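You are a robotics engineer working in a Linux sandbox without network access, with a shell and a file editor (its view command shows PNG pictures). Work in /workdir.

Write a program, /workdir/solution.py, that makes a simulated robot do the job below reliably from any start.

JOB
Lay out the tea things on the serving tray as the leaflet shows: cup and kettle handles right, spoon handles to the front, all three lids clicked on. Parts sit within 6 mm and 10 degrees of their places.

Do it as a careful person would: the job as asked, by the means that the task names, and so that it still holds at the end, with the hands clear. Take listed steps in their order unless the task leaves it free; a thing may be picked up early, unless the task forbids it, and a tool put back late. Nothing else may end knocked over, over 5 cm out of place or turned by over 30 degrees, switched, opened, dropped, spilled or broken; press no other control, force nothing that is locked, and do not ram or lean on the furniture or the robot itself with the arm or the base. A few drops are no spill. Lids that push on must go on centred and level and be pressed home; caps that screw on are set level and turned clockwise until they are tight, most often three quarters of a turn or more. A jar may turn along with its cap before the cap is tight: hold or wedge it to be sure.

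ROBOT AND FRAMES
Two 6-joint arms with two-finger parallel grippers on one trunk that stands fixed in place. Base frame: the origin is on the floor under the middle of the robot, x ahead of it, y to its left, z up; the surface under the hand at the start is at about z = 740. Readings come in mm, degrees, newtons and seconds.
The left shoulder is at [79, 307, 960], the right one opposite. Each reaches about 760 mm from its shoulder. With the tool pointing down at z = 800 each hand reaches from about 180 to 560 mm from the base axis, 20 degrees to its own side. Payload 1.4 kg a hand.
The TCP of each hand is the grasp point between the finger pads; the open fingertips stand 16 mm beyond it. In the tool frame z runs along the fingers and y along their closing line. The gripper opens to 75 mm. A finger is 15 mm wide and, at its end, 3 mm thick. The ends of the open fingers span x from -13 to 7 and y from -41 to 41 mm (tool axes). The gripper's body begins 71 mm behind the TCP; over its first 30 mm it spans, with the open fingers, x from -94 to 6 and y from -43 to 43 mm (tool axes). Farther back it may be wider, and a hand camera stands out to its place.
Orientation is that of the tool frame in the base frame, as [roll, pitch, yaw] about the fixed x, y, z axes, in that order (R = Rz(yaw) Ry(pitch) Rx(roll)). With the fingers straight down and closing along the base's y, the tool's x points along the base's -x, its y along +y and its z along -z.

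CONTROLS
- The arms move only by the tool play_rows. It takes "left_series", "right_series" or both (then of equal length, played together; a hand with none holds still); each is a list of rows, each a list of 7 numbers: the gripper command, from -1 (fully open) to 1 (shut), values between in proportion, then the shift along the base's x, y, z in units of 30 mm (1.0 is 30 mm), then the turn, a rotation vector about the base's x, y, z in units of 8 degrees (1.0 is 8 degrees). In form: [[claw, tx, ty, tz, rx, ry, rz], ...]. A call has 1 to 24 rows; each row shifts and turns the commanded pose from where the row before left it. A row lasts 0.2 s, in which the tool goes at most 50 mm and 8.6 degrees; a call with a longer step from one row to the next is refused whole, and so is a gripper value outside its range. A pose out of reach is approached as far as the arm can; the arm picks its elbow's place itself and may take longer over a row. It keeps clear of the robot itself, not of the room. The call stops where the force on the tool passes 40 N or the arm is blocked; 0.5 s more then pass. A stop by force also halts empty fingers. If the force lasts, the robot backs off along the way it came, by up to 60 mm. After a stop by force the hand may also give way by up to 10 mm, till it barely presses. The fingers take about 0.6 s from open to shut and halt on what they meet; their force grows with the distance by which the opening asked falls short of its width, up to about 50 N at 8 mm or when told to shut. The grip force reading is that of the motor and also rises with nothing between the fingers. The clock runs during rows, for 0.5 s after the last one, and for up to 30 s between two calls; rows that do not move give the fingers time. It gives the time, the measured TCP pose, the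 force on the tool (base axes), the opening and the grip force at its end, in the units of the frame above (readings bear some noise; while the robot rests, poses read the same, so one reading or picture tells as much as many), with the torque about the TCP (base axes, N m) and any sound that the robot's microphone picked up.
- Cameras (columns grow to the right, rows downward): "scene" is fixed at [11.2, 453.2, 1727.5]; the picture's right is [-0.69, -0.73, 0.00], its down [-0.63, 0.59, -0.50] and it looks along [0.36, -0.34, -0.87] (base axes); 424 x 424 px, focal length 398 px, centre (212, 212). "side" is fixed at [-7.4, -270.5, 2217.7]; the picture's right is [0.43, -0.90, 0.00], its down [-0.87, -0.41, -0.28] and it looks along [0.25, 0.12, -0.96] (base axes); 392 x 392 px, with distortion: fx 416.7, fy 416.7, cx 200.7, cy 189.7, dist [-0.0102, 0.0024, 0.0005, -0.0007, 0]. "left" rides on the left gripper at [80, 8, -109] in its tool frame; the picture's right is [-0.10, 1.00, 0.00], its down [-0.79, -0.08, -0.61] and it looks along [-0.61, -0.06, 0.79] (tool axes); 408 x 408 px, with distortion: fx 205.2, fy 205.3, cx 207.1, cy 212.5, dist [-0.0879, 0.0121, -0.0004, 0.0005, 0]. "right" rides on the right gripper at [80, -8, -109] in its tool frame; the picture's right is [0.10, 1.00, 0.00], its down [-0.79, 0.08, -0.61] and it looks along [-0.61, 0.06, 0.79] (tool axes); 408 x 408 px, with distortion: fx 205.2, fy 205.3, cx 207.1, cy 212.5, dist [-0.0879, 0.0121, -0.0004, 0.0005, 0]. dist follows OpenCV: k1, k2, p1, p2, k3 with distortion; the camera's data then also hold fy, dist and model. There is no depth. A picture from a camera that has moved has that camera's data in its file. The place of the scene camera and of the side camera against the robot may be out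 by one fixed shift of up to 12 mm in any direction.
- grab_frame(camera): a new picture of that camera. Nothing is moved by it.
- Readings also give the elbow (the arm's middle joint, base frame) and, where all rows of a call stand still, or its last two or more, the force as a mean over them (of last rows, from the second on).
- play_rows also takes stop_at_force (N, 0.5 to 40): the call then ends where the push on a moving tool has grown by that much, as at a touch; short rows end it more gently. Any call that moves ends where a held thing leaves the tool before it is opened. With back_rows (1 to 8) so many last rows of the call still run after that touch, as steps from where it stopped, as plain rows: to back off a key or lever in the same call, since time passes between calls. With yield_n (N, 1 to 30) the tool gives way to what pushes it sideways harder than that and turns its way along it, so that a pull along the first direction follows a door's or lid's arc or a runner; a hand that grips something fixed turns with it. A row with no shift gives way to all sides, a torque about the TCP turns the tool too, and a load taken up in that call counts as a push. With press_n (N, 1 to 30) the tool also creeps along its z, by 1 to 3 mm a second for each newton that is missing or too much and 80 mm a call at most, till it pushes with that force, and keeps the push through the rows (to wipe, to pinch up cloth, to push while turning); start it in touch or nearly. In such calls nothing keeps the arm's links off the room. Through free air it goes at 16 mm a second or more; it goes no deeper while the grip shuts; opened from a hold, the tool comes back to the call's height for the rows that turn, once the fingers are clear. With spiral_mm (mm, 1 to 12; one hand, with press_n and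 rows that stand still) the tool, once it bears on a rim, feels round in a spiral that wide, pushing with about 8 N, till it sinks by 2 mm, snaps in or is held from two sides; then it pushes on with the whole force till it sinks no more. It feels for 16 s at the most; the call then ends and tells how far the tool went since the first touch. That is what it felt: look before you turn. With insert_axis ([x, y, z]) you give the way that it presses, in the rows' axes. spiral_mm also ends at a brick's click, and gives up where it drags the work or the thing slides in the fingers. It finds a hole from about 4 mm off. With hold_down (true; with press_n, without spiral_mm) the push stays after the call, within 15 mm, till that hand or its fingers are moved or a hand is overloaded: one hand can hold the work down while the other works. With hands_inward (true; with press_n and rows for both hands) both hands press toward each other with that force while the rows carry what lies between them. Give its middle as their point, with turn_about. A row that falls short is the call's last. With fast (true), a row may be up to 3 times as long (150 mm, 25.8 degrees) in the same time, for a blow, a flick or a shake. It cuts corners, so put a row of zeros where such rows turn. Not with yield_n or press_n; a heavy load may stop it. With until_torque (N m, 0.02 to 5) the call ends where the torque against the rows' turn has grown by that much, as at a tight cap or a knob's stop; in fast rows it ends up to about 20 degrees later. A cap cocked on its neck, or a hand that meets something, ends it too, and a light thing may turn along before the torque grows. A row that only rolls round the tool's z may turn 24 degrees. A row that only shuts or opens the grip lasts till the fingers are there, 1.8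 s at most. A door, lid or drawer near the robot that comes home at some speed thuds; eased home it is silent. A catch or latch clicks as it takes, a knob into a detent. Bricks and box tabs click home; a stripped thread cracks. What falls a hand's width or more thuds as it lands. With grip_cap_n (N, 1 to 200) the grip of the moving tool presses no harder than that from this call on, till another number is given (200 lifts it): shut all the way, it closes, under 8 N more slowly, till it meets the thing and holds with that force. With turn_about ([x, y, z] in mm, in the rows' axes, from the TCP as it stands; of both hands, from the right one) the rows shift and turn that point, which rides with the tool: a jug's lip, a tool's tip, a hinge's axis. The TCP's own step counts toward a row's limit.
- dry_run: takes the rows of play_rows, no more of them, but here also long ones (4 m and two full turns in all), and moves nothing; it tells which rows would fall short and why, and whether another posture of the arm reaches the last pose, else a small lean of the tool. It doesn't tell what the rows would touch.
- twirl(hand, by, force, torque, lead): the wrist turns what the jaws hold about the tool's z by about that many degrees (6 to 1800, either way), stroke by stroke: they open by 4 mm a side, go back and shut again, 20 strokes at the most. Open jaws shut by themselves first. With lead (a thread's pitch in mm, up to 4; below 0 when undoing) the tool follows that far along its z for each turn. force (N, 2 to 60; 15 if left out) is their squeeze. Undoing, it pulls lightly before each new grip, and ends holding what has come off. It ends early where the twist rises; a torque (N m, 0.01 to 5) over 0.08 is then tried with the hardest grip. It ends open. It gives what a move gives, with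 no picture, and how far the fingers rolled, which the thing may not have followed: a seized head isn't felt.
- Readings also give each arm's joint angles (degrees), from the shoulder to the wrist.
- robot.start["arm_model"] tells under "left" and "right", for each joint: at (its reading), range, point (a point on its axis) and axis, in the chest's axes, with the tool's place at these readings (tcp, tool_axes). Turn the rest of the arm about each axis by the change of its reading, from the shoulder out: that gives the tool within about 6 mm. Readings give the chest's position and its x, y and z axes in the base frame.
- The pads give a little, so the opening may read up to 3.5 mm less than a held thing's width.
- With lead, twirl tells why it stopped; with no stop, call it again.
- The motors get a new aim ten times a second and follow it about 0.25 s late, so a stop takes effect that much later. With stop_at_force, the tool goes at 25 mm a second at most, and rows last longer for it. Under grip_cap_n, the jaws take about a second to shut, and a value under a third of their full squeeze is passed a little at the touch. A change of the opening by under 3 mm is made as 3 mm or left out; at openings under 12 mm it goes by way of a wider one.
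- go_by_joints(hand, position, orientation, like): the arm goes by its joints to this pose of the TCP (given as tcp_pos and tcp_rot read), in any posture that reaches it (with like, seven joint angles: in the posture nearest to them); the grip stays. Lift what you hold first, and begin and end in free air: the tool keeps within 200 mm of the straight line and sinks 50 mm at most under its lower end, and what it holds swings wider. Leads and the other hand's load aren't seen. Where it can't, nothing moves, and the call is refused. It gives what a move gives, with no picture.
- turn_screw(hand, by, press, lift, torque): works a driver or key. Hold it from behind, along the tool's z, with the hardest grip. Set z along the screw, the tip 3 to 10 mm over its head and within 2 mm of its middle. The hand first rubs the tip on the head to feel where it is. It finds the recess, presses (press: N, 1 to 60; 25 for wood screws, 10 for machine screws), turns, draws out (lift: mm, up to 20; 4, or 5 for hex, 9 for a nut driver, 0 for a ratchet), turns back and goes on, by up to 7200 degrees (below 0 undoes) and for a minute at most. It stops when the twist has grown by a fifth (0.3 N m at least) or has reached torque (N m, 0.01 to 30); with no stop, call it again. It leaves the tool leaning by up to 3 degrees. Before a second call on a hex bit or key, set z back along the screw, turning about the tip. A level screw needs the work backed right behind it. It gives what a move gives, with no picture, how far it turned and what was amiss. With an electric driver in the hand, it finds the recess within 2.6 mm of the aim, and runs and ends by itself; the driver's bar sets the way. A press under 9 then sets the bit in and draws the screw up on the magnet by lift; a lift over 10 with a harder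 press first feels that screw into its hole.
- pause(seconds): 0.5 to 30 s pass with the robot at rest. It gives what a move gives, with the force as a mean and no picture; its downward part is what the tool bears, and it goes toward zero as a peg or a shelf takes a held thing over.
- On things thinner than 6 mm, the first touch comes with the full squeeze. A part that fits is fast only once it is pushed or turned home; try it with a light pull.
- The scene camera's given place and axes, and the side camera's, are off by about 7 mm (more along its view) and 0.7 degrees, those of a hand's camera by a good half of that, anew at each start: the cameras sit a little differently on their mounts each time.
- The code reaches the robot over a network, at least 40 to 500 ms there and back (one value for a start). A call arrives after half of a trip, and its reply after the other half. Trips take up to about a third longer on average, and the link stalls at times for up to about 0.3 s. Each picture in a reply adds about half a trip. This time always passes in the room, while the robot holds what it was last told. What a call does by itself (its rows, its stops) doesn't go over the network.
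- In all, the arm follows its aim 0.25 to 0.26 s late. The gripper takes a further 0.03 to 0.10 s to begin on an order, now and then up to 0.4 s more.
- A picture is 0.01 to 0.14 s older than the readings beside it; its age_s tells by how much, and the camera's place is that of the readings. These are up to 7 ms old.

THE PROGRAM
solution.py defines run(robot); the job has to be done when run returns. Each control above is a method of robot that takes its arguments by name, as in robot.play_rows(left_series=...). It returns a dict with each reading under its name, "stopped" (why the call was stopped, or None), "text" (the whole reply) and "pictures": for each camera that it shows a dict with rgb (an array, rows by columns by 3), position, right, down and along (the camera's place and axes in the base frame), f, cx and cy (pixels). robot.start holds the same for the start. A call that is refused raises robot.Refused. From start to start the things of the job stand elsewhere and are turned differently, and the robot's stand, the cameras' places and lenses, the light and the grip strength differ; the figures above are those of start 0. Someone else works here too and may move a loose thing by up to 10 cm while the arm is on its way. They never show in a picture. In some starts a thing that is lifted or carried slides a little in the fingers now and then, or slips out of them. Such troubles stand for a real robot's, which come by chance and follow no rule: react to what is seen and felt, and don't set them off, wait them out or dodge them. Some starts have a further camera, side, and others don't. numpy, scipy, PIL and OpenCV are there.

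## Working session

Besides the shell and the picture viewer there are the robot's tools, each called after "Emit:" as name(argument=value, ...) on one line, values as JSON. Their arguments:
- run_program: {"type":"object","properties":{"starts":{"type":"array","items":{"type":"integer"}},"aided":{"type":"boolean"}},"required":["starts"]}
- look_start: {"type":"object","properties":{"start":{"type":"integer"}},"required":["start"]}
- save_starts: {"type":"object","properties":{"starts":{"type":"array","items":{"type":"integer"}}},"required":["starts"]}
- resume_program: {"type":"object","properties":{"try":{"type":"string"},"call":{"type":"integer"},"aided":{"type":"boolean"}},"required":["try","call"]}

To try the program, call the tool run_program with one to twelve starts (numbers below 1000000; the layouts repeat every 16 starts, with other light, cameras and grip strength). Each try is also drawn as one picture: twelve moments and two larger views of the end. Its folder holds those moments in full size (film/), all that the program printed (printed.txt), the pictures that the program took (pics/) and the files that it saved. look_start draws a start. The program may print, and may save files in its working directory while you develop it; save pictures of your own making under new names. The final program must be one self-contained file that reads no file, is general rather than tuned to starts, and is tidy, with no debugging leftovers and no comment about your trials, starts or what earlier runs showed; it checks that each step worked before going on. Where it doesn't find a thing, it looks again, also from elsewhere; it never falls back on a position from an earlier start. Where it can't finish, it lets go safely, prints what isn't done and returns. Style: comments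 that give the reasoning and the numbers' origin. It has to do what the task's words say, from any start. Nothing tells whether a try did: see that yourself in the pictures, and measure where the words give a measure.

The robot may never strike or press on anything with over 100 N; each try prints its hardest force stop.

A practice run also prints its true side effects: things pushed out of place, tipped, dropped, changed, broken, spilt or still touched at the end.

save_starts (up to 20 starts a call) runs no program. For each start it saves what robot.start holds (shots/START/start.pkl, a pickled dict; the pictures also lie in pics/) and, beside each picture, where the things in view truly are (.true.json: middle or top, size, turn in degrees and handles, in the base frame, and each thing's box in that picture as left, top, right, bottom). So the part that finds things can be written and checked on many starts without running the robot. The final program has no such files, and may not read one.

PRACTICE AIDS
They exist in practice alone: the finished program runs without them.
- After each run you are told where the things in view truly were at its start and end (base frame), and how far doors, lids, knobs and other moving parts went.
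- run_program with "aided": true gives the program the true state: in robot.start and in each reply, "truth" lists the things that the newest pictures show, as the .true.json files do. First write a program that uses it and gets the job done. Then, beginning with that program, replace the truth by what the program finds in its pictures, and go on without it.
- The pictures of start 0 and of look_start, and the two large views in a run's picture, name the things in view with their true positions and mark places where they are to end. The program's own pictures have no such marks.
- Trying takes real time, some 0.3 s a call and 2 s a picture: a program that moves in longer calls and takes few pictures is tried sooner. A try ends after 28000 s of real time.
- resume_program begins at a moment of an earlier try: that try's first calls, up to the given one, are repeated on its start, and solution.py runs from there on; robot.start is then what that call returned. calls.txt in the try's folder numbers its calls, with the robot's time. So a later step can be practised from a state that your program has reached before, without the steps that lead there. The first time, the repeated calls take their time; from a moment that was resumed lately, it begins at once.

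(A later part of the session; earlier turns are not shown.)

Emit:
run_program(starts=[122,123,124,125,126,127,128,129,131,132,135,136], aided=true)

```text
start 122: the program ran to its end; ended at 1270 s after 713 calls; force stops 0; side effects: none; picture: runs/045_start122/film.png
truly, at the start (base frame, mm): serving tray middle [311.0, -6.0, 749.0], turned -85.0 degrees; small guest kettle middle [509.0, 419.0, 810.0], turned -92.0 degrees; small fluted glass middle [341.0, 482.0, 790.0], turned -92.0 degrees; banded napkin pack middle [352.0, 372.0, 777.0], turned -2.0 degrees; rimmed cork coaster middle [370.0, -595.0, 746.0], turned -124.0 degrees; round napkin stand middle [704.0, -554.0, 768.0], turned -10.0 degrees; blue-rimmed saucer middle [221.0, -330.0, 748.0], turned -84.0 degrees; blue-banded cup middle [354.0, -316.0, 771.0], turned -150.0 degrees; black-handled spoon middle [523.0, -128.0, 745.0], turned -11.0 degrees; blue-rimmed saucer middle [220.0, -531.0, 748.0], turned -108.0 degrees; blue-banded cup middle [359.0, -454.0, 771.0], turned 162.0 degrees; black-handled spoon middle [592.0, -53.0, 745.0], turned 8.0 degrees; pink tea tub middle [553.0, -237.0, 760.0], turned 98.0 degrees; tea bag pack middle [525.0, -359.0, 757.0], turned 84.0 degrees; pink sugar tub middle [738.0, -266.0, 760.0], turned -105.0 degrees; sugar sachet pack middle [708.0, -426.0, 757.0], turned 18.0 degrees
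truly, at the end (base frame, mm): serving tray middle [312.0, -6.0, 749.0], turned -85.0 degrees; small guest kettle middle [399.0, -153.0, 812.0], turned -85.0 degrees; small fluted glass middle [226.0, -173.0, 798.0], turned 79.0 degrees; banded napkin pack middle [383.0, 160.0, 787.0], turned -85.0 degrees; rimmed cork coaster middle [225.0, -177.0, 752.0], turned 31.0 degrees; round napkin stand middle [385.0, 157.0, 774.0], turned 95.0 degrees; blue-rimmed saucer middle [237.0, -32.0, 754.0], turned -85.0 degrees; blue-banded cup middle [225.0, 121.0, 782.0], turned -85.0 degrees; black-handled spoon middle [230.0, 52.0, 751.0], turned -86.0 degrees; blue-rimmed saucer middle [223.0, 132.0, 754.0], turned -14.0 degrees; blue-banded cup middle [237.0, -46.0, 782.0], turned -85.0 degrees; black-handled spoon middle [242.0, -112.0, 751.0], turned -86.0 degrees; pink tea tub middle [395.0, 65.0, 766.0], turned 94.0 degrees; pink sugar tub middle [400.0, -13.0, 766.0], turned -86.0 degrees; sugar sachet pack middle [400.0, -14.0, 767.0], turned 95.0 degrees; wrapped toffee middle [300.0, -172.0, 753.0], turned 94.0 degrees
undone []
cpu 85

start 123: the program ran to its end; ended at 1550 s after 951 calls; force stops 0; side effects: none; picture: runs/045_start123/film.png
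truly, at the start (base frame, mm): serving tray middle [337.0, 42.0, 749.0], turned -91.0 degrees; small guest kettle middle [439.0, 421.0, 810.0], turned -97.0 degrees; small fluted glass middle [277.0, 498.0, 790.0], turned -97.0 degrees; banded napkin pack middle [279.0, 387.0, 777.0], turned -7.0 degrees; rimmed cork coaster middle [360.0, -490.0, 746.0], turned -163.0 degrees; round napkin stand middle [653.0, -511.0, 768.0], turned 54.0 degrees; blue-rimmed saucer middle [221.0, -262.0, 748.0], turned -99.0 degrees; blue-banded cup middle [353.0, -235.0, 771.0], turned -9.0 degrees; black-handled spoon middle [529.0, 19.0, 745.0], turned 0.0 degrees; blue-rimmed saucer middle [204.0, -420.0, 748.0], turned -97.0 degrees; blue-banded cup middle [361.0, -361.0, 771.0], turned 160.0 degrees; black-handled spoon middle [567.0, -110.0, 745.0], turned 0.0 degrees; pink tea tub middle [701.0, -368.0, 760.0], turned 176.0 degrees; tea bag pack middle [444.0, -235.0, 757.0], turned 175.0 degrees; pink sugar tub middle [539.0, -321.0, 760.0], turned 34.0 degrees; sugar sachet pack middle [685.0, -258.0, 757.0], turned 123.0 degrees
truly, at the end (base frame, mm): serving tray middle [338.0, 43.0, 749.0], turned -91.0 degrees; small guest kettle middle [408.0, -110.0, 812.0], turned -92.0 degrees; small fluted glass middle [235.0, -117.0, 798.0], turned 128.0 degrees; banded napkin pack middle [428.0, 199.0, 787.0], turned -87.0 degrees; rimmed cork coaster middle [235.0, -117.0, 752.0], turned -24.0 degrees; round napkin stand middle [428.0, 198.0, 774.0], turned 91.0 degrees; blue-rimmed saucer middle [265.0, 193.0, 754.0], turned -134.0 degrees; blue-banded cup middle [262.0, 14.0, 782.0], turned -92.0 degrees; black-handled spoon middle [262.0, 109.0, 751.0], turned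 -91.0 degrees; blue-rimmed saucer middle [263.0, 27.0, 754.0], turned -111.0 degrees; blue-banded cup middle [265.0, 178.0, 782.0], turned -92.0 degrees; black-handled spoon middle [258.0, -55.0, 751.0], turned -92.0 degrees; pink tea tub middle [428.0, 105.0, 766.0], turned -94.0 degrees; tea bag pack middle [426.0, 105.0, 767.0], turned 87.0 degrees; pink sugar tub middle [427.0, 25.0, 766.0], turned 89.0 degrees; sugar sachet pack middle [424.0, 27.0, 767.0], turned 88.0 degrees
undone []
cpu 95

start 124: the program ran to its end; ended at 2182 s after 1325 calls; force stops 0; side effects: none; picture: runs/045_start124/film.png
truly, at the start (base frame, mm): serving tray middle [368.0, 134.0, 749.0], turned -84.0 degrees; small guest kettle middle [506.0, 540.0, 810.0], turned -91.0 degrees; small fluted glass middle [337.0, 599.0, 790.0], turned -91.0 degrees; banded napkin pack middle [350.0, 489.0, 777.0], turned -1.0 degrees; rimmed cork coaster middle [413.0, -428.0, 746.0], turned -101.0 degrees; round napkin stand middle [715.0, -449.0, 768.0], turned -112.0 degrees; blue-rimmed saucer middle [252.0, -233.0, 748.0], turned -95.0 degrees; blue-banded cup middle [414.0, -212.0, 771.0], turned -157.0 degrees; black-handled spoon middle [586.0, 108.0, 745.0], turned -7.0 degrees; blue-rimmed saucer middle [271.0, -477.0, 748.0], turned 98.0 degrees; blue-banded cup middle [419.0, -321.0, 771.0], turned 32.0 degrees; black-handled spoon middle [584.0, -41.0, 745.0], turned -12.0 degrees; pink tea tub middle [553.0, -204.0, 760.0], turned -76.0 degrees; tea bag pack middle [784.0, -217.0, 757.0], turned -45.0 degrees; pink sugar tub middle [572.0, -296.0, 760.0], turned -86.0 degrees; sugar sachet pack middle [673.0, -224.0, 757.0], turned 62.0 degrees
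truly, at the end (base frame, mm): serving tray middle [368.0, 133.0, 749.0], turned -84.0 degrees; small guest kettle middle [455.0, -12.0, 812.0], turned -85.0 degrees; small fluted glass middle [287.0, -32.0, 798.0], turned -28.0 degrees; banded napkin pack middle [438.0, 300.0, 787.0], turned -86.0 degrees; rimmed cork coaster middle [287.0, -38.0, 752.0], turned 97.0 degrees; round napkin stand middle [438.0, 300.0, 774.0], turned 94.0 degrees; blue-rimmed saucer middle [294.0, 109.0, 754.0], turned -75.0 degrees; blue-banded cup middle [278.0, 260.0, 782.0], turned -84.0 degrees; black-handled spoon middle [283.0, 191.0, 751.0], turned -84.0 degrees; blue-rimmed saucer middle [275.0, 271.0, 754.0], turned 146.0 degrees; blue-banded cup middle [292.0, 95.0, 782.0], turned -85.0 degrees; black-handled spoon middle [302.0, 26.0, 751.0], turned -85.0 degrees; pink tea tub middle [451.0, 206.0, 766.0], turned 96.0 degrees; tea bag pack middle [451.0, 205.0, 767.0], turned -87.0 degrees; pink sugar tub middle [458.0, 130.0, 766.0], turned -84.0 degrees; sugar sachet pack middle [456.0, 129.0, 767.0], turned 96.0 degrees
undone [('glass', 'the glass is not to be seen')]
cpu 118

start 125: the program ran to its end; ended at 1362 s after 830 calls; force stops 0; side effects: none; picture: runs/045_start125/film.png
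truly, at the start (base frame, mm): serving tray middle [336.0, 51.0, 749.0], turned -89.0 degrees; small guest kettle middle [473.0, 480.0, 810.0], turned -87.0 degrees; small fluted glass middle [300.0, 526.0, 790.0], turned -87.0 degrees; banded napkin pack middle [321.0, 417.0, 777.0], turned 3.0 degrees; rimmed cork coaster middle [340.0, -496.0, 746.0], turned 150.0 degrees; round napkin stand middle [674.0, -518.0, 768.0], turned -165.0 degrees; blue-rimmed saucer middle [216.0, -258.0, 748.0], turned -84.0 degrees; blue-banded cup middle [367.0, -246.0, 771.0], turned -149.0 degrees; black-handled spoon middle [529.0, -34.0, 745.0], turned 1.0 degrees; blue-rimmed saucer middle [205.0, -470.0, 748.0], turned -89.0 degrees; blue-banded cup middle [355.0, -354.0, 771.0], turned 176.0 degrees; black-handled spoon middle [592.0, -23.0, 745.0], turned -1.0 degrees; pink tea tub middle [642.0, -337.0, 760.0], turned -111.0 degrees; tea bag pack middle [557.0, -246.0, 757.0], turned 83.0 degrees; pink sugar tub middle [480.0, -320.0, 760.0], turned -78.0 degrees; sugar sachet pack middle [547.0, -165.0, 757.0], turned 82.0 degrees
truly, at the end (base frame, mm): serving tray middle [335.0, 53.0, 749.0], turned -89.0 degrees; small guest kettle middle [409.0, -100.0, 812.0], turned -88.0 degrees; small fluted glass middle [243.0, -110.0, 798.0], turned -143.0 degrees; banded napkin pack middle [421.0, 215.0, 787.0], turned -88.0 degrees; rimmed cork coaster middle [239.0, -113.0, 752.0], turned -42.0 degrees; round napkin stand middle [419.0, 212.0, 774.0], turned -88.0 degrees; blue-rimmed saucer middle [255.0, 199.0, 754.0], turned -102.0 degrees; blue-banded cup middle [260.0, 21.0, 782.0], turned -90.0 degrees; black-handled spoon middle [256.0, 115.0, 751.0],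 turned -89.0 degrees; blue-rimmed saucer middle [262.0, 35.0, 754.0], turned -56.0 degrees; blue-banded cup middle [254.0, 187.0, 782.0], turned -88.0 degrees; black-handled spoon middle [260.0, -50.0, 751.0], turned -89.0 degrees; pink tea tub middle [421.0, 120.0, 766.0], turned -89.0 degrees; tea bag pack middle [419.0, 121.0, 767.0], turned 89.0 degrees; pink sugar tub middle [424.0, 41.0, 766.0], turned -89.0 degrees; sugar sachet pack middle [425.0, 40.0, 767.0], turned 91.0 degrees
undone []
cpu 89

start 126: the program ran to its end; ended at 1158 s after 698 calls; force stops 0; side effects: none; picture: runs/045_start126/film.png
truly, at the start (base frame, mm): serving tray middle [307.0, 33.0, 749.0], turned -88.0 degrees; small guest kettle middle [507.0, 495.0, 810.0], turned -66.0 degrees; small fluted glass middle [329.0, 477.0, 790.0], turned -66.0 degrees; banded napkin pack middle [388.0, 383.0, 777.0], turned 24.0 degrees; rimmed cork coaster middle [337.0, -512.0, 746.0], turned 180.0 degrees; round napkin stand middle [616.0, -437.0, 768.0], turned 153.0 degrees; blue-rimmed saucer middle [202.0, -310.0, 748.0], turned -89.0 degrees; blue-banded cup middle [361.0, -272.0, 771.0], turned -149.0 degrees; black-handled spoon middle [508.0, 4.0, 745.0], turned 8.0 degrees; blue-rimmed saucer middle [215.0, -465.0, 748.0], turned -93.0 degrees; blue-banded cup middle [352.0, -398.0, 771.0], turned -176.0 degrees; black-handled spoon middle [561.0, 11.0, 745.0], turned -2.0 degrees; pink tea tub middle [492.0, -242.0, 760.0], turned -88.0 degrees; tea bag pack middle [618.0, -227.0, 757.0], turned 92.0 degrees; pink sugar tub middle [479.0, -321.0, 760.0], turned -97.0 degrees; sugar sachet pack middle [606.0, -316.0, 757.0], turned -110.0 degrees
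truly, at the end (base frame, mm): serving tray middle [307.0, 33.0, 749.0], turned -88.0 degrees; small guest kettle middle [385.0, -121.0, 812.0], turned -88.0 degrees; small fluted glass middle [215.0, -135.0, 798.0], turned -109.0 degrees; banded napkin pack middle [388.0, 197.0, 787.0], turned -88.0 degrees; rimmed cork coaster middle [217.0, -134.0, 752.0], turned -72.0 degrees; round napkin stand middle [389.0, 193.0, 774.0], turned -88.0 degrees; blue-rimmed saucer middle [232.0, 8.0, 754.0], turned -96.0 degrees; blue-banded cup middle [232.0, -2.0, 782.0], turned -89.0 degrees; black-handled spoon middle [229.0, 94.0, 751.0], turned -88.0 degrees; blue-rimmed saucer middle [227.0, 175.0, 754.0], turned -18.0 degrees; blue-banded cup middle [229.0, 163.0, 782.0], turned -88.0 degrees; black-handled spoon middle [234.0, -73.0, 751.0], turned -88.0 degrees; pink tea tub middle [391.0, 102.0, 766.0], turned -87.0 degrees; tea bag pack middle [389.0, 103.0, 767.0], turned 93.0 degrees; pink sugar tub middle [397.0, 23.0, 766.0], turned -87.0 degrees; sugar sachet pack middle [394.0, 23.0, 767.0], turned -87.0 degrees
undone []
cpu 79

start 127: the program ran to its end; ended at 1294 s after 810 calls; force stops 0; side effects: none; picture: runs/045_start127/film.png
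truly, at the start (base frame, mm): serving tray middle [321.0, 43.0, 749.0], turned -87.0 degrees; small guest kettle middle [468.0, 454.0, 810.0], turned -92.0 degrees; small fluted glass middle [300.0, 516.0, 790.0], turned -92.0 degrees; banded napkin pack middle [312.0, 405.0, 777.0], turned -2.0 degrees; rimmed cork coaster middle [362.0, -462.0, 746.0], turned -99.0 degrees; round napkin stand middle [719.0, -437.0, 768.0], turned -140.0 degrees; blue-rimmed saucer middle [215.0, -289.0, 748.0], turned -93.0 degrees; blue-banded cup middle [377.0, -256.0, 771.0], turned -163.0 degrees; black-handled spoon middle [524.0, -22.0, 745.0], turned -1.0 degrees; blue-rimmed saucer middle [249.0, -505.0, 748.0], turned -178.0 degrees; blue-banded cup middle [353.0, -360.0, 771.0], turned 155.0 degrees; black-handled spoon middle [594.0, -37.0, 745.0], turned -6.0 degrees; pink tea tub middle [574.0, -251.0, 760.0], turned -84.0 degrees; tea bag pack middle [685.0, -162.0, 757.0], turned 160.0 degrees; pink sugar tub middle [520.0, -337.0, 760.0], turned -74.0 degrees; sugar sachet pack middle [554.0, -163.0, 757.0], turned -172.0 degrees
truly, at the end (base frame, mm): serving tray middle [321.0, 42.0, 749.0], turned -87.0 degrees; small guest kettle middle [402.0, -106.0, 812.0], turned -87.0 degrees; small fluted glass middle [230.0, -126.0, 798.0], turned -53.0 degrees; banded napkin pack middle [396.0, 208.0, 787.0], turned -86.0 degrees; rimmed cork coaster middle [230.0, -126.0, 752.0], turned 25.0 degrees; round napkin stand middle [398.0, 205.0, 774.0], turned -86.0 degrees; blue-rimmed saucer middle [243.0, 21.0, 754.0], turned -99.0 degrees; blue-banded cup middle [244.0, 7.0, 782.0], turned -88.0 degrees; black-handled spoon middle [240.0, 103.0, 751.0],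 turned -87.0 degrees; blue-rimmed saucer middle [238.0, 183.0, 754.0], turned -117.0 degrees; blue-banded cup middle [238.0, 171.0, 782.0], turned -87.0 degrees; black-handled spoon middle [248.0, -60.0, 751.0], turned -87.0 degrees; pink tea tub middle [406.0, 113.0, 766.0], turned -87.0 degrees; tea bag pack middle [405.0, 113.0, 767.0], turned -86.0 degrees; pink sugar tub middle [408.0, 34.0, 766.0], turned -87.0 degrees; sugar sachet pack middle [409.0, 33.0, 767.0], turned 94.0 degrees
undone []
cpu 92

start 128: the program ran to its end; ended at 1401 s after 751 calls; force stops 0; side effects: none; picture: runs/045_start128/film.png
truly, at the start (base frame, mm): serving tray middle [318.0, 43.0, 749.0], turned -92.0 degrees; small guest kettle middle [434.0, 428.0, 810.0], turned -85.0 degrees; small fluted glass middle [259.0, 469.0, 790.0], turned -85.0 degrees; banded napkin pack middle [284.0, 360.0, 777.0], turned 5.0 degrees; rimmed cork coaster middle [397.0, -573.0, 746.0], turned -120.0 degrees; round napkin stand middle [696.0, -489.0, 768.0], turned -65.0 degrees; blue-rimmed saucer middle [222.0, -326.0, 748.0], turned -87.0 degrees; blue-banded cup middle [371.0, -247.0, 771.0], turned -170.0 degrees; black-handled spoon middle [530.0, 4.0, 745.0], turned 16.0 degrees; blue-rimmed saucer middle [237.0, -500.0, 748.0], turned -70.0 degrees; blue-banded cup middle [355.0, -354.0, 771.0], turned -172.0 degrees; black-handled spoon middle [587.0, -22.0, 745.0], turned -3.0 degrees; pink tea tub middle [516.0, -266.0, 760.0], turned -93.0 degrees; tea bag pack middle [719.0, -348.0, 757.0], turned 26.0 degrees; pink sugar tub middle [463.0, -342.0, 760.0], turned -100.0 degrees; sugar sachet pack middle [551.0, -172.0, 757.0], turned 165.0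 degrees
truly, at the end (base frame, mm): serving tray middle [315.0, 40.0, 749.0], turned -91.0 degrees; small guest kettle middle [382.0, -116.0, 812.0], turned -91.0 degrees; small fluted glass middle [212.0, -119.0, 798.0], turned -55.0 degrees; banded napkin pack middle [404.0, 195.0, 787.0], turned -91.0 degrees; rimmed cork coaster middle [211.0, -122.0, 752.0], turned -137.0 degrees; round napkin stand middle [406.0, 195.0, 774.0], turned 89.0 degrees; blue-rimmed saucer middle [239.0, 24.0, 754.0], turned -104.0 degrees; blue-banded cup middle [235.0, 12.0, 782.0], turned -92.0 degrees; black-handled spoon middle [238.0, 105.0, 751.0], turned -91.0 degrees; blue-rimmed saucer middle [241.0, 189.0, 754.0], turned 3.0 degrees; blue-banded cup middle [240.0, 176.0, 782.0], turned -92.0 degrees; black-handled spoon middle [235.0, -59.0, 751.0], turned -92.0 degrees; pink tea tub middle [403.0, 104.0, 766.0], turned -90.0 degrees; tea bag pack middle [402.0, 104.0, 767.0], turned 90.0 degrees; pink sugar tub middle [401.0, 25.0, 766.0], turned -91.0 degrees; sugar sachet pack middle [399.0, 24.0, 767.0], turned 89.0 degrees
undone []
cpu 91

start 129: the program ran to its end; ended at 1338 s after 779 calls; force stops 0; side effects: none; picture: runs/045_start129/film.png
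truly, at the start (base frame, mm): serving tray middle [314.0, 40.0, 749.0], turned -94.0 degrees; small guest kettle middle [431.0, 469.0, 810.0], turned -85.0 degrees; small fluted glass middle [256.0, 509.0, 790.0], turned -85.0 degrees; banded napkin pack middle [282.0, 401.0, 777.0], turned 5.0 degrees; rimmed cork coaster middle [372.0, -513.0, 746.0], turned -16.0 degrees; round napkin stand middle [743.0, -384.0, 768.0], turned 135.0 degrees; blue-rimmed saucer middle [213.0, -304.0, 748.0], turned -82.0 degrees; blue-banded cup middle [356.0, -265.0, 771.0], turned -160.0 degrees; black-handled spoon middle [530.0, -42.0, 745.0], turned 6.0 degrees; blue-rimmed saucer middle [208.0, -453.0, 748.0], turned -85.0 degrees; blue-banded cup middle [370.0, -371.0, 771.0], turned 170.0 degrees; black-handled spoon middle [587.0, -33.0, 745.0], turned -3.0 degrees; pink tea tub middle [611.0, -286.0, 760.0], turned 111.0 degrees; tea bag pack middle [615.0, -168.0, 757.0], turned -132.0 degrees; pink sugar tub middle [478.0, -295.0, 760.0], turned -91.0 degrees; sugar sachet pack middle [745.0, -191.0, 757.0], turned 84.0 degrees
truly, at the end (base frame, mm): serving tray middle [314.0, 40.0, 749.0], turned -94.0 degrees; small guest kettle middle [374.0, -118.0, 812.0], turned -94.0 degrees; small fluted glass middle [206.0, -115.0, 798.0], turned -43.0 degrees; banded napkin pack middle [416.0, 192.0, 787.0], turned -92.0 degrees; rimmed cork coaster middle [204.0, -115.0, 752.0], turned 99.0 degrees; round napkin stand middle [416.0, 192.0, 774.0], turned -93.0 degrees; blue-rimmed saucer middle [249.0, 193.0, 754.0], turned -65.0 degrees; blue-banded cup middle [236.0, 16.0, 782.0], turned -95.0 degrees; black-handled spoon middle [240.0, 110.0, 751.0], turned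 -95.0 degrees; blue-rimmed saucer middle [238.0, 29.0, 754.0], turned -69.0 degrees; blue-banded cup middle [247.0, 182.0, 782.0], turned -95.0 degrees; black-handled spoon middle [228.0, -56.0, 751.0], turned -95.0 degrees; pink tea tub middle [405.0, 99.0, 766.0], turned 86.0 degrees; tea bag pack middle [404.0, 100.0, 767.0], turned -94.0 degrees; pink sugar tub middle [401.0, 19.0, 766.0], turned -96.0 degrees; sugar sachet pack middle [396.0, 17.0, 767.0], turned 84.0 degrees
undone []
cpu 95

start 131: the program ran to its end; ended at 1608 s after 915 calls; force stops 0; side effects: none; picture: runs/045_start131/film.png
truly, at the start (base frame, mm): serving tray middle [302.0, 45.0, 749.0], turned -90.0 degrees; small guest kettle middle [458.0, 501.0, 810.0], turned -81.0 degrees; small fluted glass middle [281.0, 530.0, 790.0], turned -81.0 degrees; banded napkin pack middle [314.0, 423.0, 777.0], turned 9.0 degrees; rimmed cork coaster middle [377.0, -518.0, 746.0], turned 113.0 degrees; round napkin stand middle [635.0, -523.0, 768.0], turned -14.0 degrees; blue-rimmed saucer middle [209.0, -308.0, 748.0], turned -85.0 degrees; blue-banded cup middle [354.0, -266.0, 771.0], turned -150.0 degrees; black-handled spoon middle [518.0, 47.0, 745.0], turned 1.0 degrees; blue-rimmed saucer middle [200.0, -512.0, 748.0], turned -178.0 degrees; blue-banded cup middle [367.0, -404.0, 771.0], turned 175.0 degrees; black-handled spoon middle [566.0, 29.0, 745.0], turned 0.0 degrees; pink tea tub middle [480.0, -283.0, 760.0], turned -92.0 degrees; tea bag pack middle [778.0, -351.0, 757.0], turned 6.0 degrees; pink sugar tub middle [555.0, -168.0, 760.0], turned 6.0 degrees; sugar sachet pack middle [715.0, -249.0, 757.0], turned 158.0 degrees
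truly, at the end (base frame, mm): serving tray middle [302.0, 45.0, 749.0], turned -90.0 degrees; small guest kettle middle [373.0, -109.0, 812.0], turned -88.0 degrees; small fluted glass middle [204.0, -117.0, 798.0], turned -36.0 degrees; banded napkin pack middle [389.0, 201.0, 787.0], turned -88.0 degrees; rimmed cork coaster middle [206.0, -117.0, 752.0], turned -116.0 degrees; round napkin stand middle [389.0, 203.0, 774.0], turned 92.0 degrees; blue-rimmed saucer middle [226.0, 192.0, 754.0], turned -53.0 degrees; blue-banded cup middle [226.0, 13.0, 782.0], turned -90.0 degrees; black-handled spoon middle [224.0, 110.0, 751.0], turned -90.0 degrees; blue-rimmed saucer middle [224.0, 25.0, 754.0], turned 172.0 degrees; blue-banded cup middle [226.0, 181.0, 782.0], turned -92.0 degrees; black-handled spoon middle [225.0, -55.0, 751.0], turned -90.0 degrees; pink tea tub middle [392.0, 111.0, 766.0], turned -90.0 degrees; tea bag pack middle [392.0, 110.0, 767.0], turned 90.0 degrees; pink sugar tub middle [390.0, 32.0, 766.0], turned 91.0 degrees; sugar sachet pack middle [390.0, 32.0, 767.0], turned -88.0 degrees
undone []
cpu 107

start 132: the program ran to its end; ended at 1521 s after 855 calls; force stops 0; side effects: none; picture: runs/045_start132/film.png
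truly, at the start (base frame, mm): serving tray middle [332.0, 54.0, 749.0], turned -91.0 degrees; small guest kettle middle [496.0, 500.0, 810.0], turned -69.0 degrees; small fluted glass middle [317.0, 493.0, 790.0], turned -69.0 degrees; banded napkin pack middle [370.0, 395.0, 777.0], turned 21.0 degrees; rimmed cork coaster middle [290.0, -576.0, 746.0], turned -131.0 degrees; round napkin stand middle [618.0, -517.0, 768.0], turned -176.0 degrees; blue-rimmed saucer middle [196.0, -305.0, 748.0], turned -90.0 degrees; blue-banded cup middle [359.0, -252.0, 771.0], turned -154.0 degrees; black-handled spoon middle [532.0, -46.0, 745.0], turned 0.0 degrees; blue-rimmed saucer middle [204.0, -450.0, 748.0], turned -84.0 degrees; blue-banded cup middle [370.0, -365.0, 771.0], turned 176.0 degrees; black-handled spoon middle [580.0, -40.0, 745.0], turned -5.0 degrees; pink tea tub middle [567.0, -216.0, 760.0], turned -86.0 degrees; tea bag pack middle [633.0, -383.0, 757.0], turned 61.0 degrees; pink sugar tub middle [533.0, -307.0, 760.0], turned 69.0 degrees; sugar sachet pack middle [676.0, -277.0, 757.0], turned 61.0 degrees
truly, at the end (base frame, mm): serving tray middle [332.0, 55.0, 749.0], turned -91.0 degrees; small guest kettle middle [404.0, -97.0, 812.0], turned -91.0 degrees; small fluted glass middle [231.0, -108.0, 798.0], turned -160.0 degrees; banded napkin pack middle [423.0, 214.0, 787.0], turned -90.0 degrees; rimmed cork coaster middle [231.0, -108.0, 752.0], turned 44.0 degrees; round napkin stand middle [422.0, 211.0, 774.0], turned -91.0 degrees; blue-rimmed saucer middle [258.0, 205.0, 754.0], turned -86.0 degrees; blue-banded cup middle [253.0, 27.0, 782.0], turned -91.0 degrees; black-handled spoon middle [256.0, 122.0, 751.0], turned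 -90.0 degrees; blue-rimmed saucer middle [255.0, 39.0, 754.0], turned -71.0 degrees; blue-banded cup middle [258.0, 191.0, 782.0], turned -91.0 degrees; black-handled spoon middle [252.0, -46.0, 751.0], turned -91.0 degrees; pink tea tub middle [423.0, 120.0, 766.0], turned -91.0 degrees; tea bag pack middle [420.0, 119.0, 767.0], turned 89.0 degrees; pink sugar tub middle [420.0, 41.0, 766.0], turned 90.0 degrees; sugar sachet pack middle [418.0, 41.0, 767.0], turned 90.0 degrees
undone []
cpu 98

start 135: the program ran to its end; ended at 1734 s after 1083 calls; force stops 0; side effects: none; picture: runs/045_start135/film.png
truly, at the start (base frame, mm): serving tray middle [359.0, 32.0, 749.0], turned -91.0 degrees; small guest kettle middle [465.0, 423.0, 810.0], turned -93.0 degrees; small fluted glass middle [298.0, 489.0, 790.0], turned -93.0 degrees; banded napkin pack middle [307.0, 378.0, 777.0], turned -3.0 degrees; rimmed cork coaster middle [407.0, -479.0, 746.0], turned -89.0 degrees; round napkin stand middle [746.0, -439.0, 768.0], turned 134.0 degrees; blue-rimmed saucer middle [266.0, -296.0, 748.0], turned -79.0 degrees; blue-banded cup middle [401.0, -243.0, 771.0], turned 179.0 degrees; black-handled spoon middle [564.0, -33.0, 745.0], turned -22.0 degrees; blue-rimmed saucer middle [287.0, -493.0, 748.0], turned 88.0 degrees; blue-banded cup middle [405.0, -369.0, 771.0], turned 174.0 degrees; black-handled spoon middle [639.0, -25.0, 745.0], turned 4.0 degrees; pink tea tub middle [532.0, -277.0, 760.0], turned -95.0 degrees; tea bag pack middle [693.0, -184.0, 757.0], turned -91.0 degrees; pink sugar tub middle [810.0, -211.0, 760.0], turned -76.0 degrees; sugar sachet pack middle [581.0, -157.0, 757.0], turned -13.0 degrees
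truly, at the end (base frame, mm): serving tray middle [359.0, 32.0, 749.0], turned -91.0 degrees; small guest kettle middle [429.0, -122.0, 812.0], turned -90.0 degrees; small fluted glass middle [261.0, -130.0, 798.0], turned 74.0 degrees; banded napkin pack middle [445.0, 192.0, 787.0], turned -90.0 degrees; rimmed cork coaster middle [258.0, -130.0, 752.0], turned 91.0 degrees; round napkin stand middle [446.0, 190.0, 774.0], turned -90.0 degrees; blue-rimmed saucer middle [284.0, 179.0, 754.0], turned -92.0 degrees; blue-banded cup middle [284.0, 1.0, 782.0], turned -91.0 degrees; black-handled spoon middle [281.0, 98.0, 751.0], turned -91.0 degrees; blue-rimmed saucer middle [285.0, 16.0, 754.0], turned 120.0 degrees; blue-banded cup middle [282.0, 169.0, 782.0], turned -90.0 degrees; black-handled spoon middle [281.0, -71.0, 751.0], turned -91.0 degrees; pink tea tub middle [447.0, 97.0, 766.0], turned -91.0 degrees; tea bag pack middle [449.0, 96.0, 767.0], turned -91.0 degrees; pink sugar tub middle [448.0, 16.0, 766.0], turned 89.0 degrees; sugar sachet pack middle [445.0, 15.0, 767.0], turned -92.0 degrees
undone []
cpu 106

start 136: the program ran to its end; ended at 1206 s after 760 calls; force stops 0; side effects: none; picture: runs/045_start136/film.png
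truly, at the start (base frame, mm): serving tray middle [334.0, -10.0, 749.0], turned -91.0 degrees; small guest kettle middle [421.0, 396.0, 810.0], turned -85.0 degrees; small fluted glass middle [247.0, 440.0, 790.0], turned -85.0 degrees; banded napkin pack middle [271.0, 331.0, 777.0], turned 5.0 degrees; rimmed cork coaster middle [367.0, -568.0, 746.0], turned 38.0 degrees; round napkin stand middle [730.0, -564.0, 768.0], turned 22.0 degrees; blue-rimmed saucer middle [203.0, -326.0, 748.0], turned -85.0 degrees; blue-banded cup middle [354.0, -316.0, 771.0], turned -150.0 degrees; black-handled spoon middle [542.0, -91.0, 745.0], turned 3.0 degrees; blue-rimmed saucer middle [225.0, -499.0, 748.0], turned -99.0 degrees; blue-banded cup middle [361.0, -417.0, 771.0], turned 157.0 degrees; black-handled spoon middle [591.0, -118.0, 745.0], turned 0.0 degrees; pink tea tub middle [595.0, -423.0, 760.0], turned 175.0 degrees; tea bag pack middle [679.0, -344.0, 757.0], turned -97.0 degrees; pink sugar tub middle [493.0, -351.0, 760.0], turned 41.0 degrees; sugar sachet pack middle [559.0, -249.0, 757.0], turned -115.0 degrees
truly, at the end (base frame, mm): serving tray middle [333.0, -12.0, 749.0], turned -90.0 degrees; small guest kettle middle [405.0, -166.0, 812.0], turned -90.0 degrees; small fluted glass middle [235.0, -177.0, 798.0], turned 111.0 degrees; banded napkin pack middle [420.0, 148.0, 787.0], turned -89.0 degrees; rimmed cork coaster middle [232.0, -175.0, 752.0], turned -171.0 degrees; round napkin stand middle [420.0, 147.0, 774.0], turned 89.0 degrees; blue-rimmed saucer middle [259.0, -30.0, 754.0], turned -71.0 degrees; blue-banded cup middle [259.0, -44.0, 782.0], turned -91.0 degrees; black-handled spoon middle [257.0, 52.0, 751.0], turned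 -91.0 degrees; blue-rimmed saucer middle [258.0, 135.0, 754.0], turned -37.0 degrees; blue-banded cup middle [256.0, 121.0, 782.0], turned -90.0 degrees; black-handled spoon middle [257.0, -111.0, 751.0], turned -91.0 degrees; pink tea tub middle [421.0, 52.0, 766.0], turned -89.0 degrees; tea bag pack middle [420.0, 52.0, 767.0], turned -90.0 degrees; pink sugar tub middle [419.0, -28.0, 766.0], turned 90.0 degrees; sugar sachet pack middle [419.0, -28.0, 767.0], turned -90.0 degrees
undone []
cpu 90
```

```bash
cd /workdir && R=$(ls runs | grep ^045) && ./sm.sh $R | cut -c1-420 && timeout 200 python3 ev.py $R | head -12; timeout 200 python3 bumps.py $R | sed 's/\(napki\|tea tub\|bag pack\|sugar tub\|sache\)[^;]*saucer\[grip\];\?//g' | cut -c1-300
```

```text
== 045_start122
. . . . . spack*2 [LF] . . slid*2 . . Rsaucer*2 . . . . Rspoon*2 . . . . .
== 045_start123
. . . . . . . . . tlid*4 [nosnapx8,!resync [0.4, -1.0, -] . . Lsaucer*2 . . Lspoon*2 Rspoon*2 . glass*2 [C:coaster] Lcup*2 [C:left saucer] . .
== 045_start124
stand*2 [LF] tea*3 [!the held thing left ,R:stopped in row 15 (lef,LF] . kettle*2 . . tpack*2 [R:the fingers have come ,LF] . slid*2 tlid*2 [nosnap,pokedTrue] . . . . . Lspoon*2 Rspoon*2 . FAILED glass the glass is not to be seen glass*2 [C:coaster,!the held thing left ,R:stopped in row 6 (righ,LF,SVx2] . . . FAILED glass the glass is not to be seen glass [SVx2] .
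== 045_start125
. . . . . . . . . tlid*2 [R:it isnt there,LF] . . Lsaucer*3 . . Lspoon*2 Rspoon*2 . glass*3 [C:coasterx2] . Rcup*2 [C:right saucer] .
== 045_start126
. . . kettle*2 . . . . . . klid*2 [R:it isnt there,LF] . . . . Lspoon*2 Rspoon*2 . . . . .
== 045_start127
. . . . . spack*2 tpack*2 napkins*2 [C:stand] . . . Rsaucer*2 . . . Lspoon*2 Rspoon*2 . glass*2 [C:coaster] . . .
== 045_start128
. . . . . . tpack*2 . slid*2 . . Rsaucer*2 . . . Lspoon*2 Rspoon*2 . . . Rcup*2 [R:it isnt there,LF] .
== 045_start129
. . . . . . . . . . . . Lsaucer*4 . . Lspoon*2 Rspoon*2 . . . Rcup*2 [C:right saucer] .
== 045_start131
stand*2 . sugar*2 [R:it isnt there,LF] . . spack*2 tpack*2 napkins*3 [C:standx2] slid [nosnap] tlid*2 [nosnap,pokedTrue] . Rsaucer*3 [R:the jaws missed it,LF] . . . . Rspoon*2 . . . . .
== 045_start132
. . . . . . . . . tlid*2 [nosnapx2,pokedFalse] . . Lsaucer*2 . sweet*2 Lspoon*2 Rspoon*2 . . Lcup*2 [C:left saucer] Rcup*3 [C:right saucerx2] review [C:napkins]
== 045_start135
stand*4 [R:the fingers have come ,LF] . sugar*2 . . . . . . tlid*3 [nosnapx4] . Rsaucer*2 [R:the fingers have come ,LF] . . . Lspoon*2 Rspoon*2 . glass*3 [!the held thing left ,R:stopped in row 4 (left,LF,C:coaster] Lcup*3 [C:left saucerx2] Rcup*3 [C:right saucerx2] .
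== 045_start136
stand*2 . . . . . . . slid*2 . . Rsaucer*2 Lsaucer*2 . . . Rspoon*2 . . . Rcup*2 [C:right saucer] .
045_start122 15: napkins 4.9/3.6, glass 3.6/4.1
045_start123 15: 
045_start124 15: glass 6.5/6.0
045_start125 15: glass 3.0/5.0
045_start126 15: tea pack 4.9/2.2, napkins 3.5/4.1
045_start127 15: napkins 6.5/3.6
045_start128 15: kettle 4.6, sugar pack 4.5/2.2, coaster 4.3, glass 4.1/3.2, right cup 4.8/3.8
045_start129 15: sugar pack 5.6/5.4, tea pack 4.6/1.4
045_start131 15: 
045_start132 15: right cup 4.5/2.2
045_start135 15: napkins 5.1/2.2
045_start136 15: napkins 4.4/1.0
045_start122 bag pack 3mm 365-379 tea lid[grip]
045_start123 sugar tub 3mm 301-317 sugar lid[grip]; sache pack 4mm 301-317 sugar lid[grip]
045_start124 
045_start125  
045_start126 
045_start127 napki stand 3mm 335-344 napkin pack[grip]
045_start128 servi tray 3mm 439-448 saucer[grip];     
045_start129 
045_start131 
045_start132 
045_start135 tea tub 13mm 426-428 tea lid[put]; bag pack 14mm 426-428 tea lid[put]; tea tub 12mm 428-430 tea lid[put]; bag pack 11mm 428-430 tea lid[put]; tea tub 3mm 530-540 tea lid[grip]
045_start136  
```

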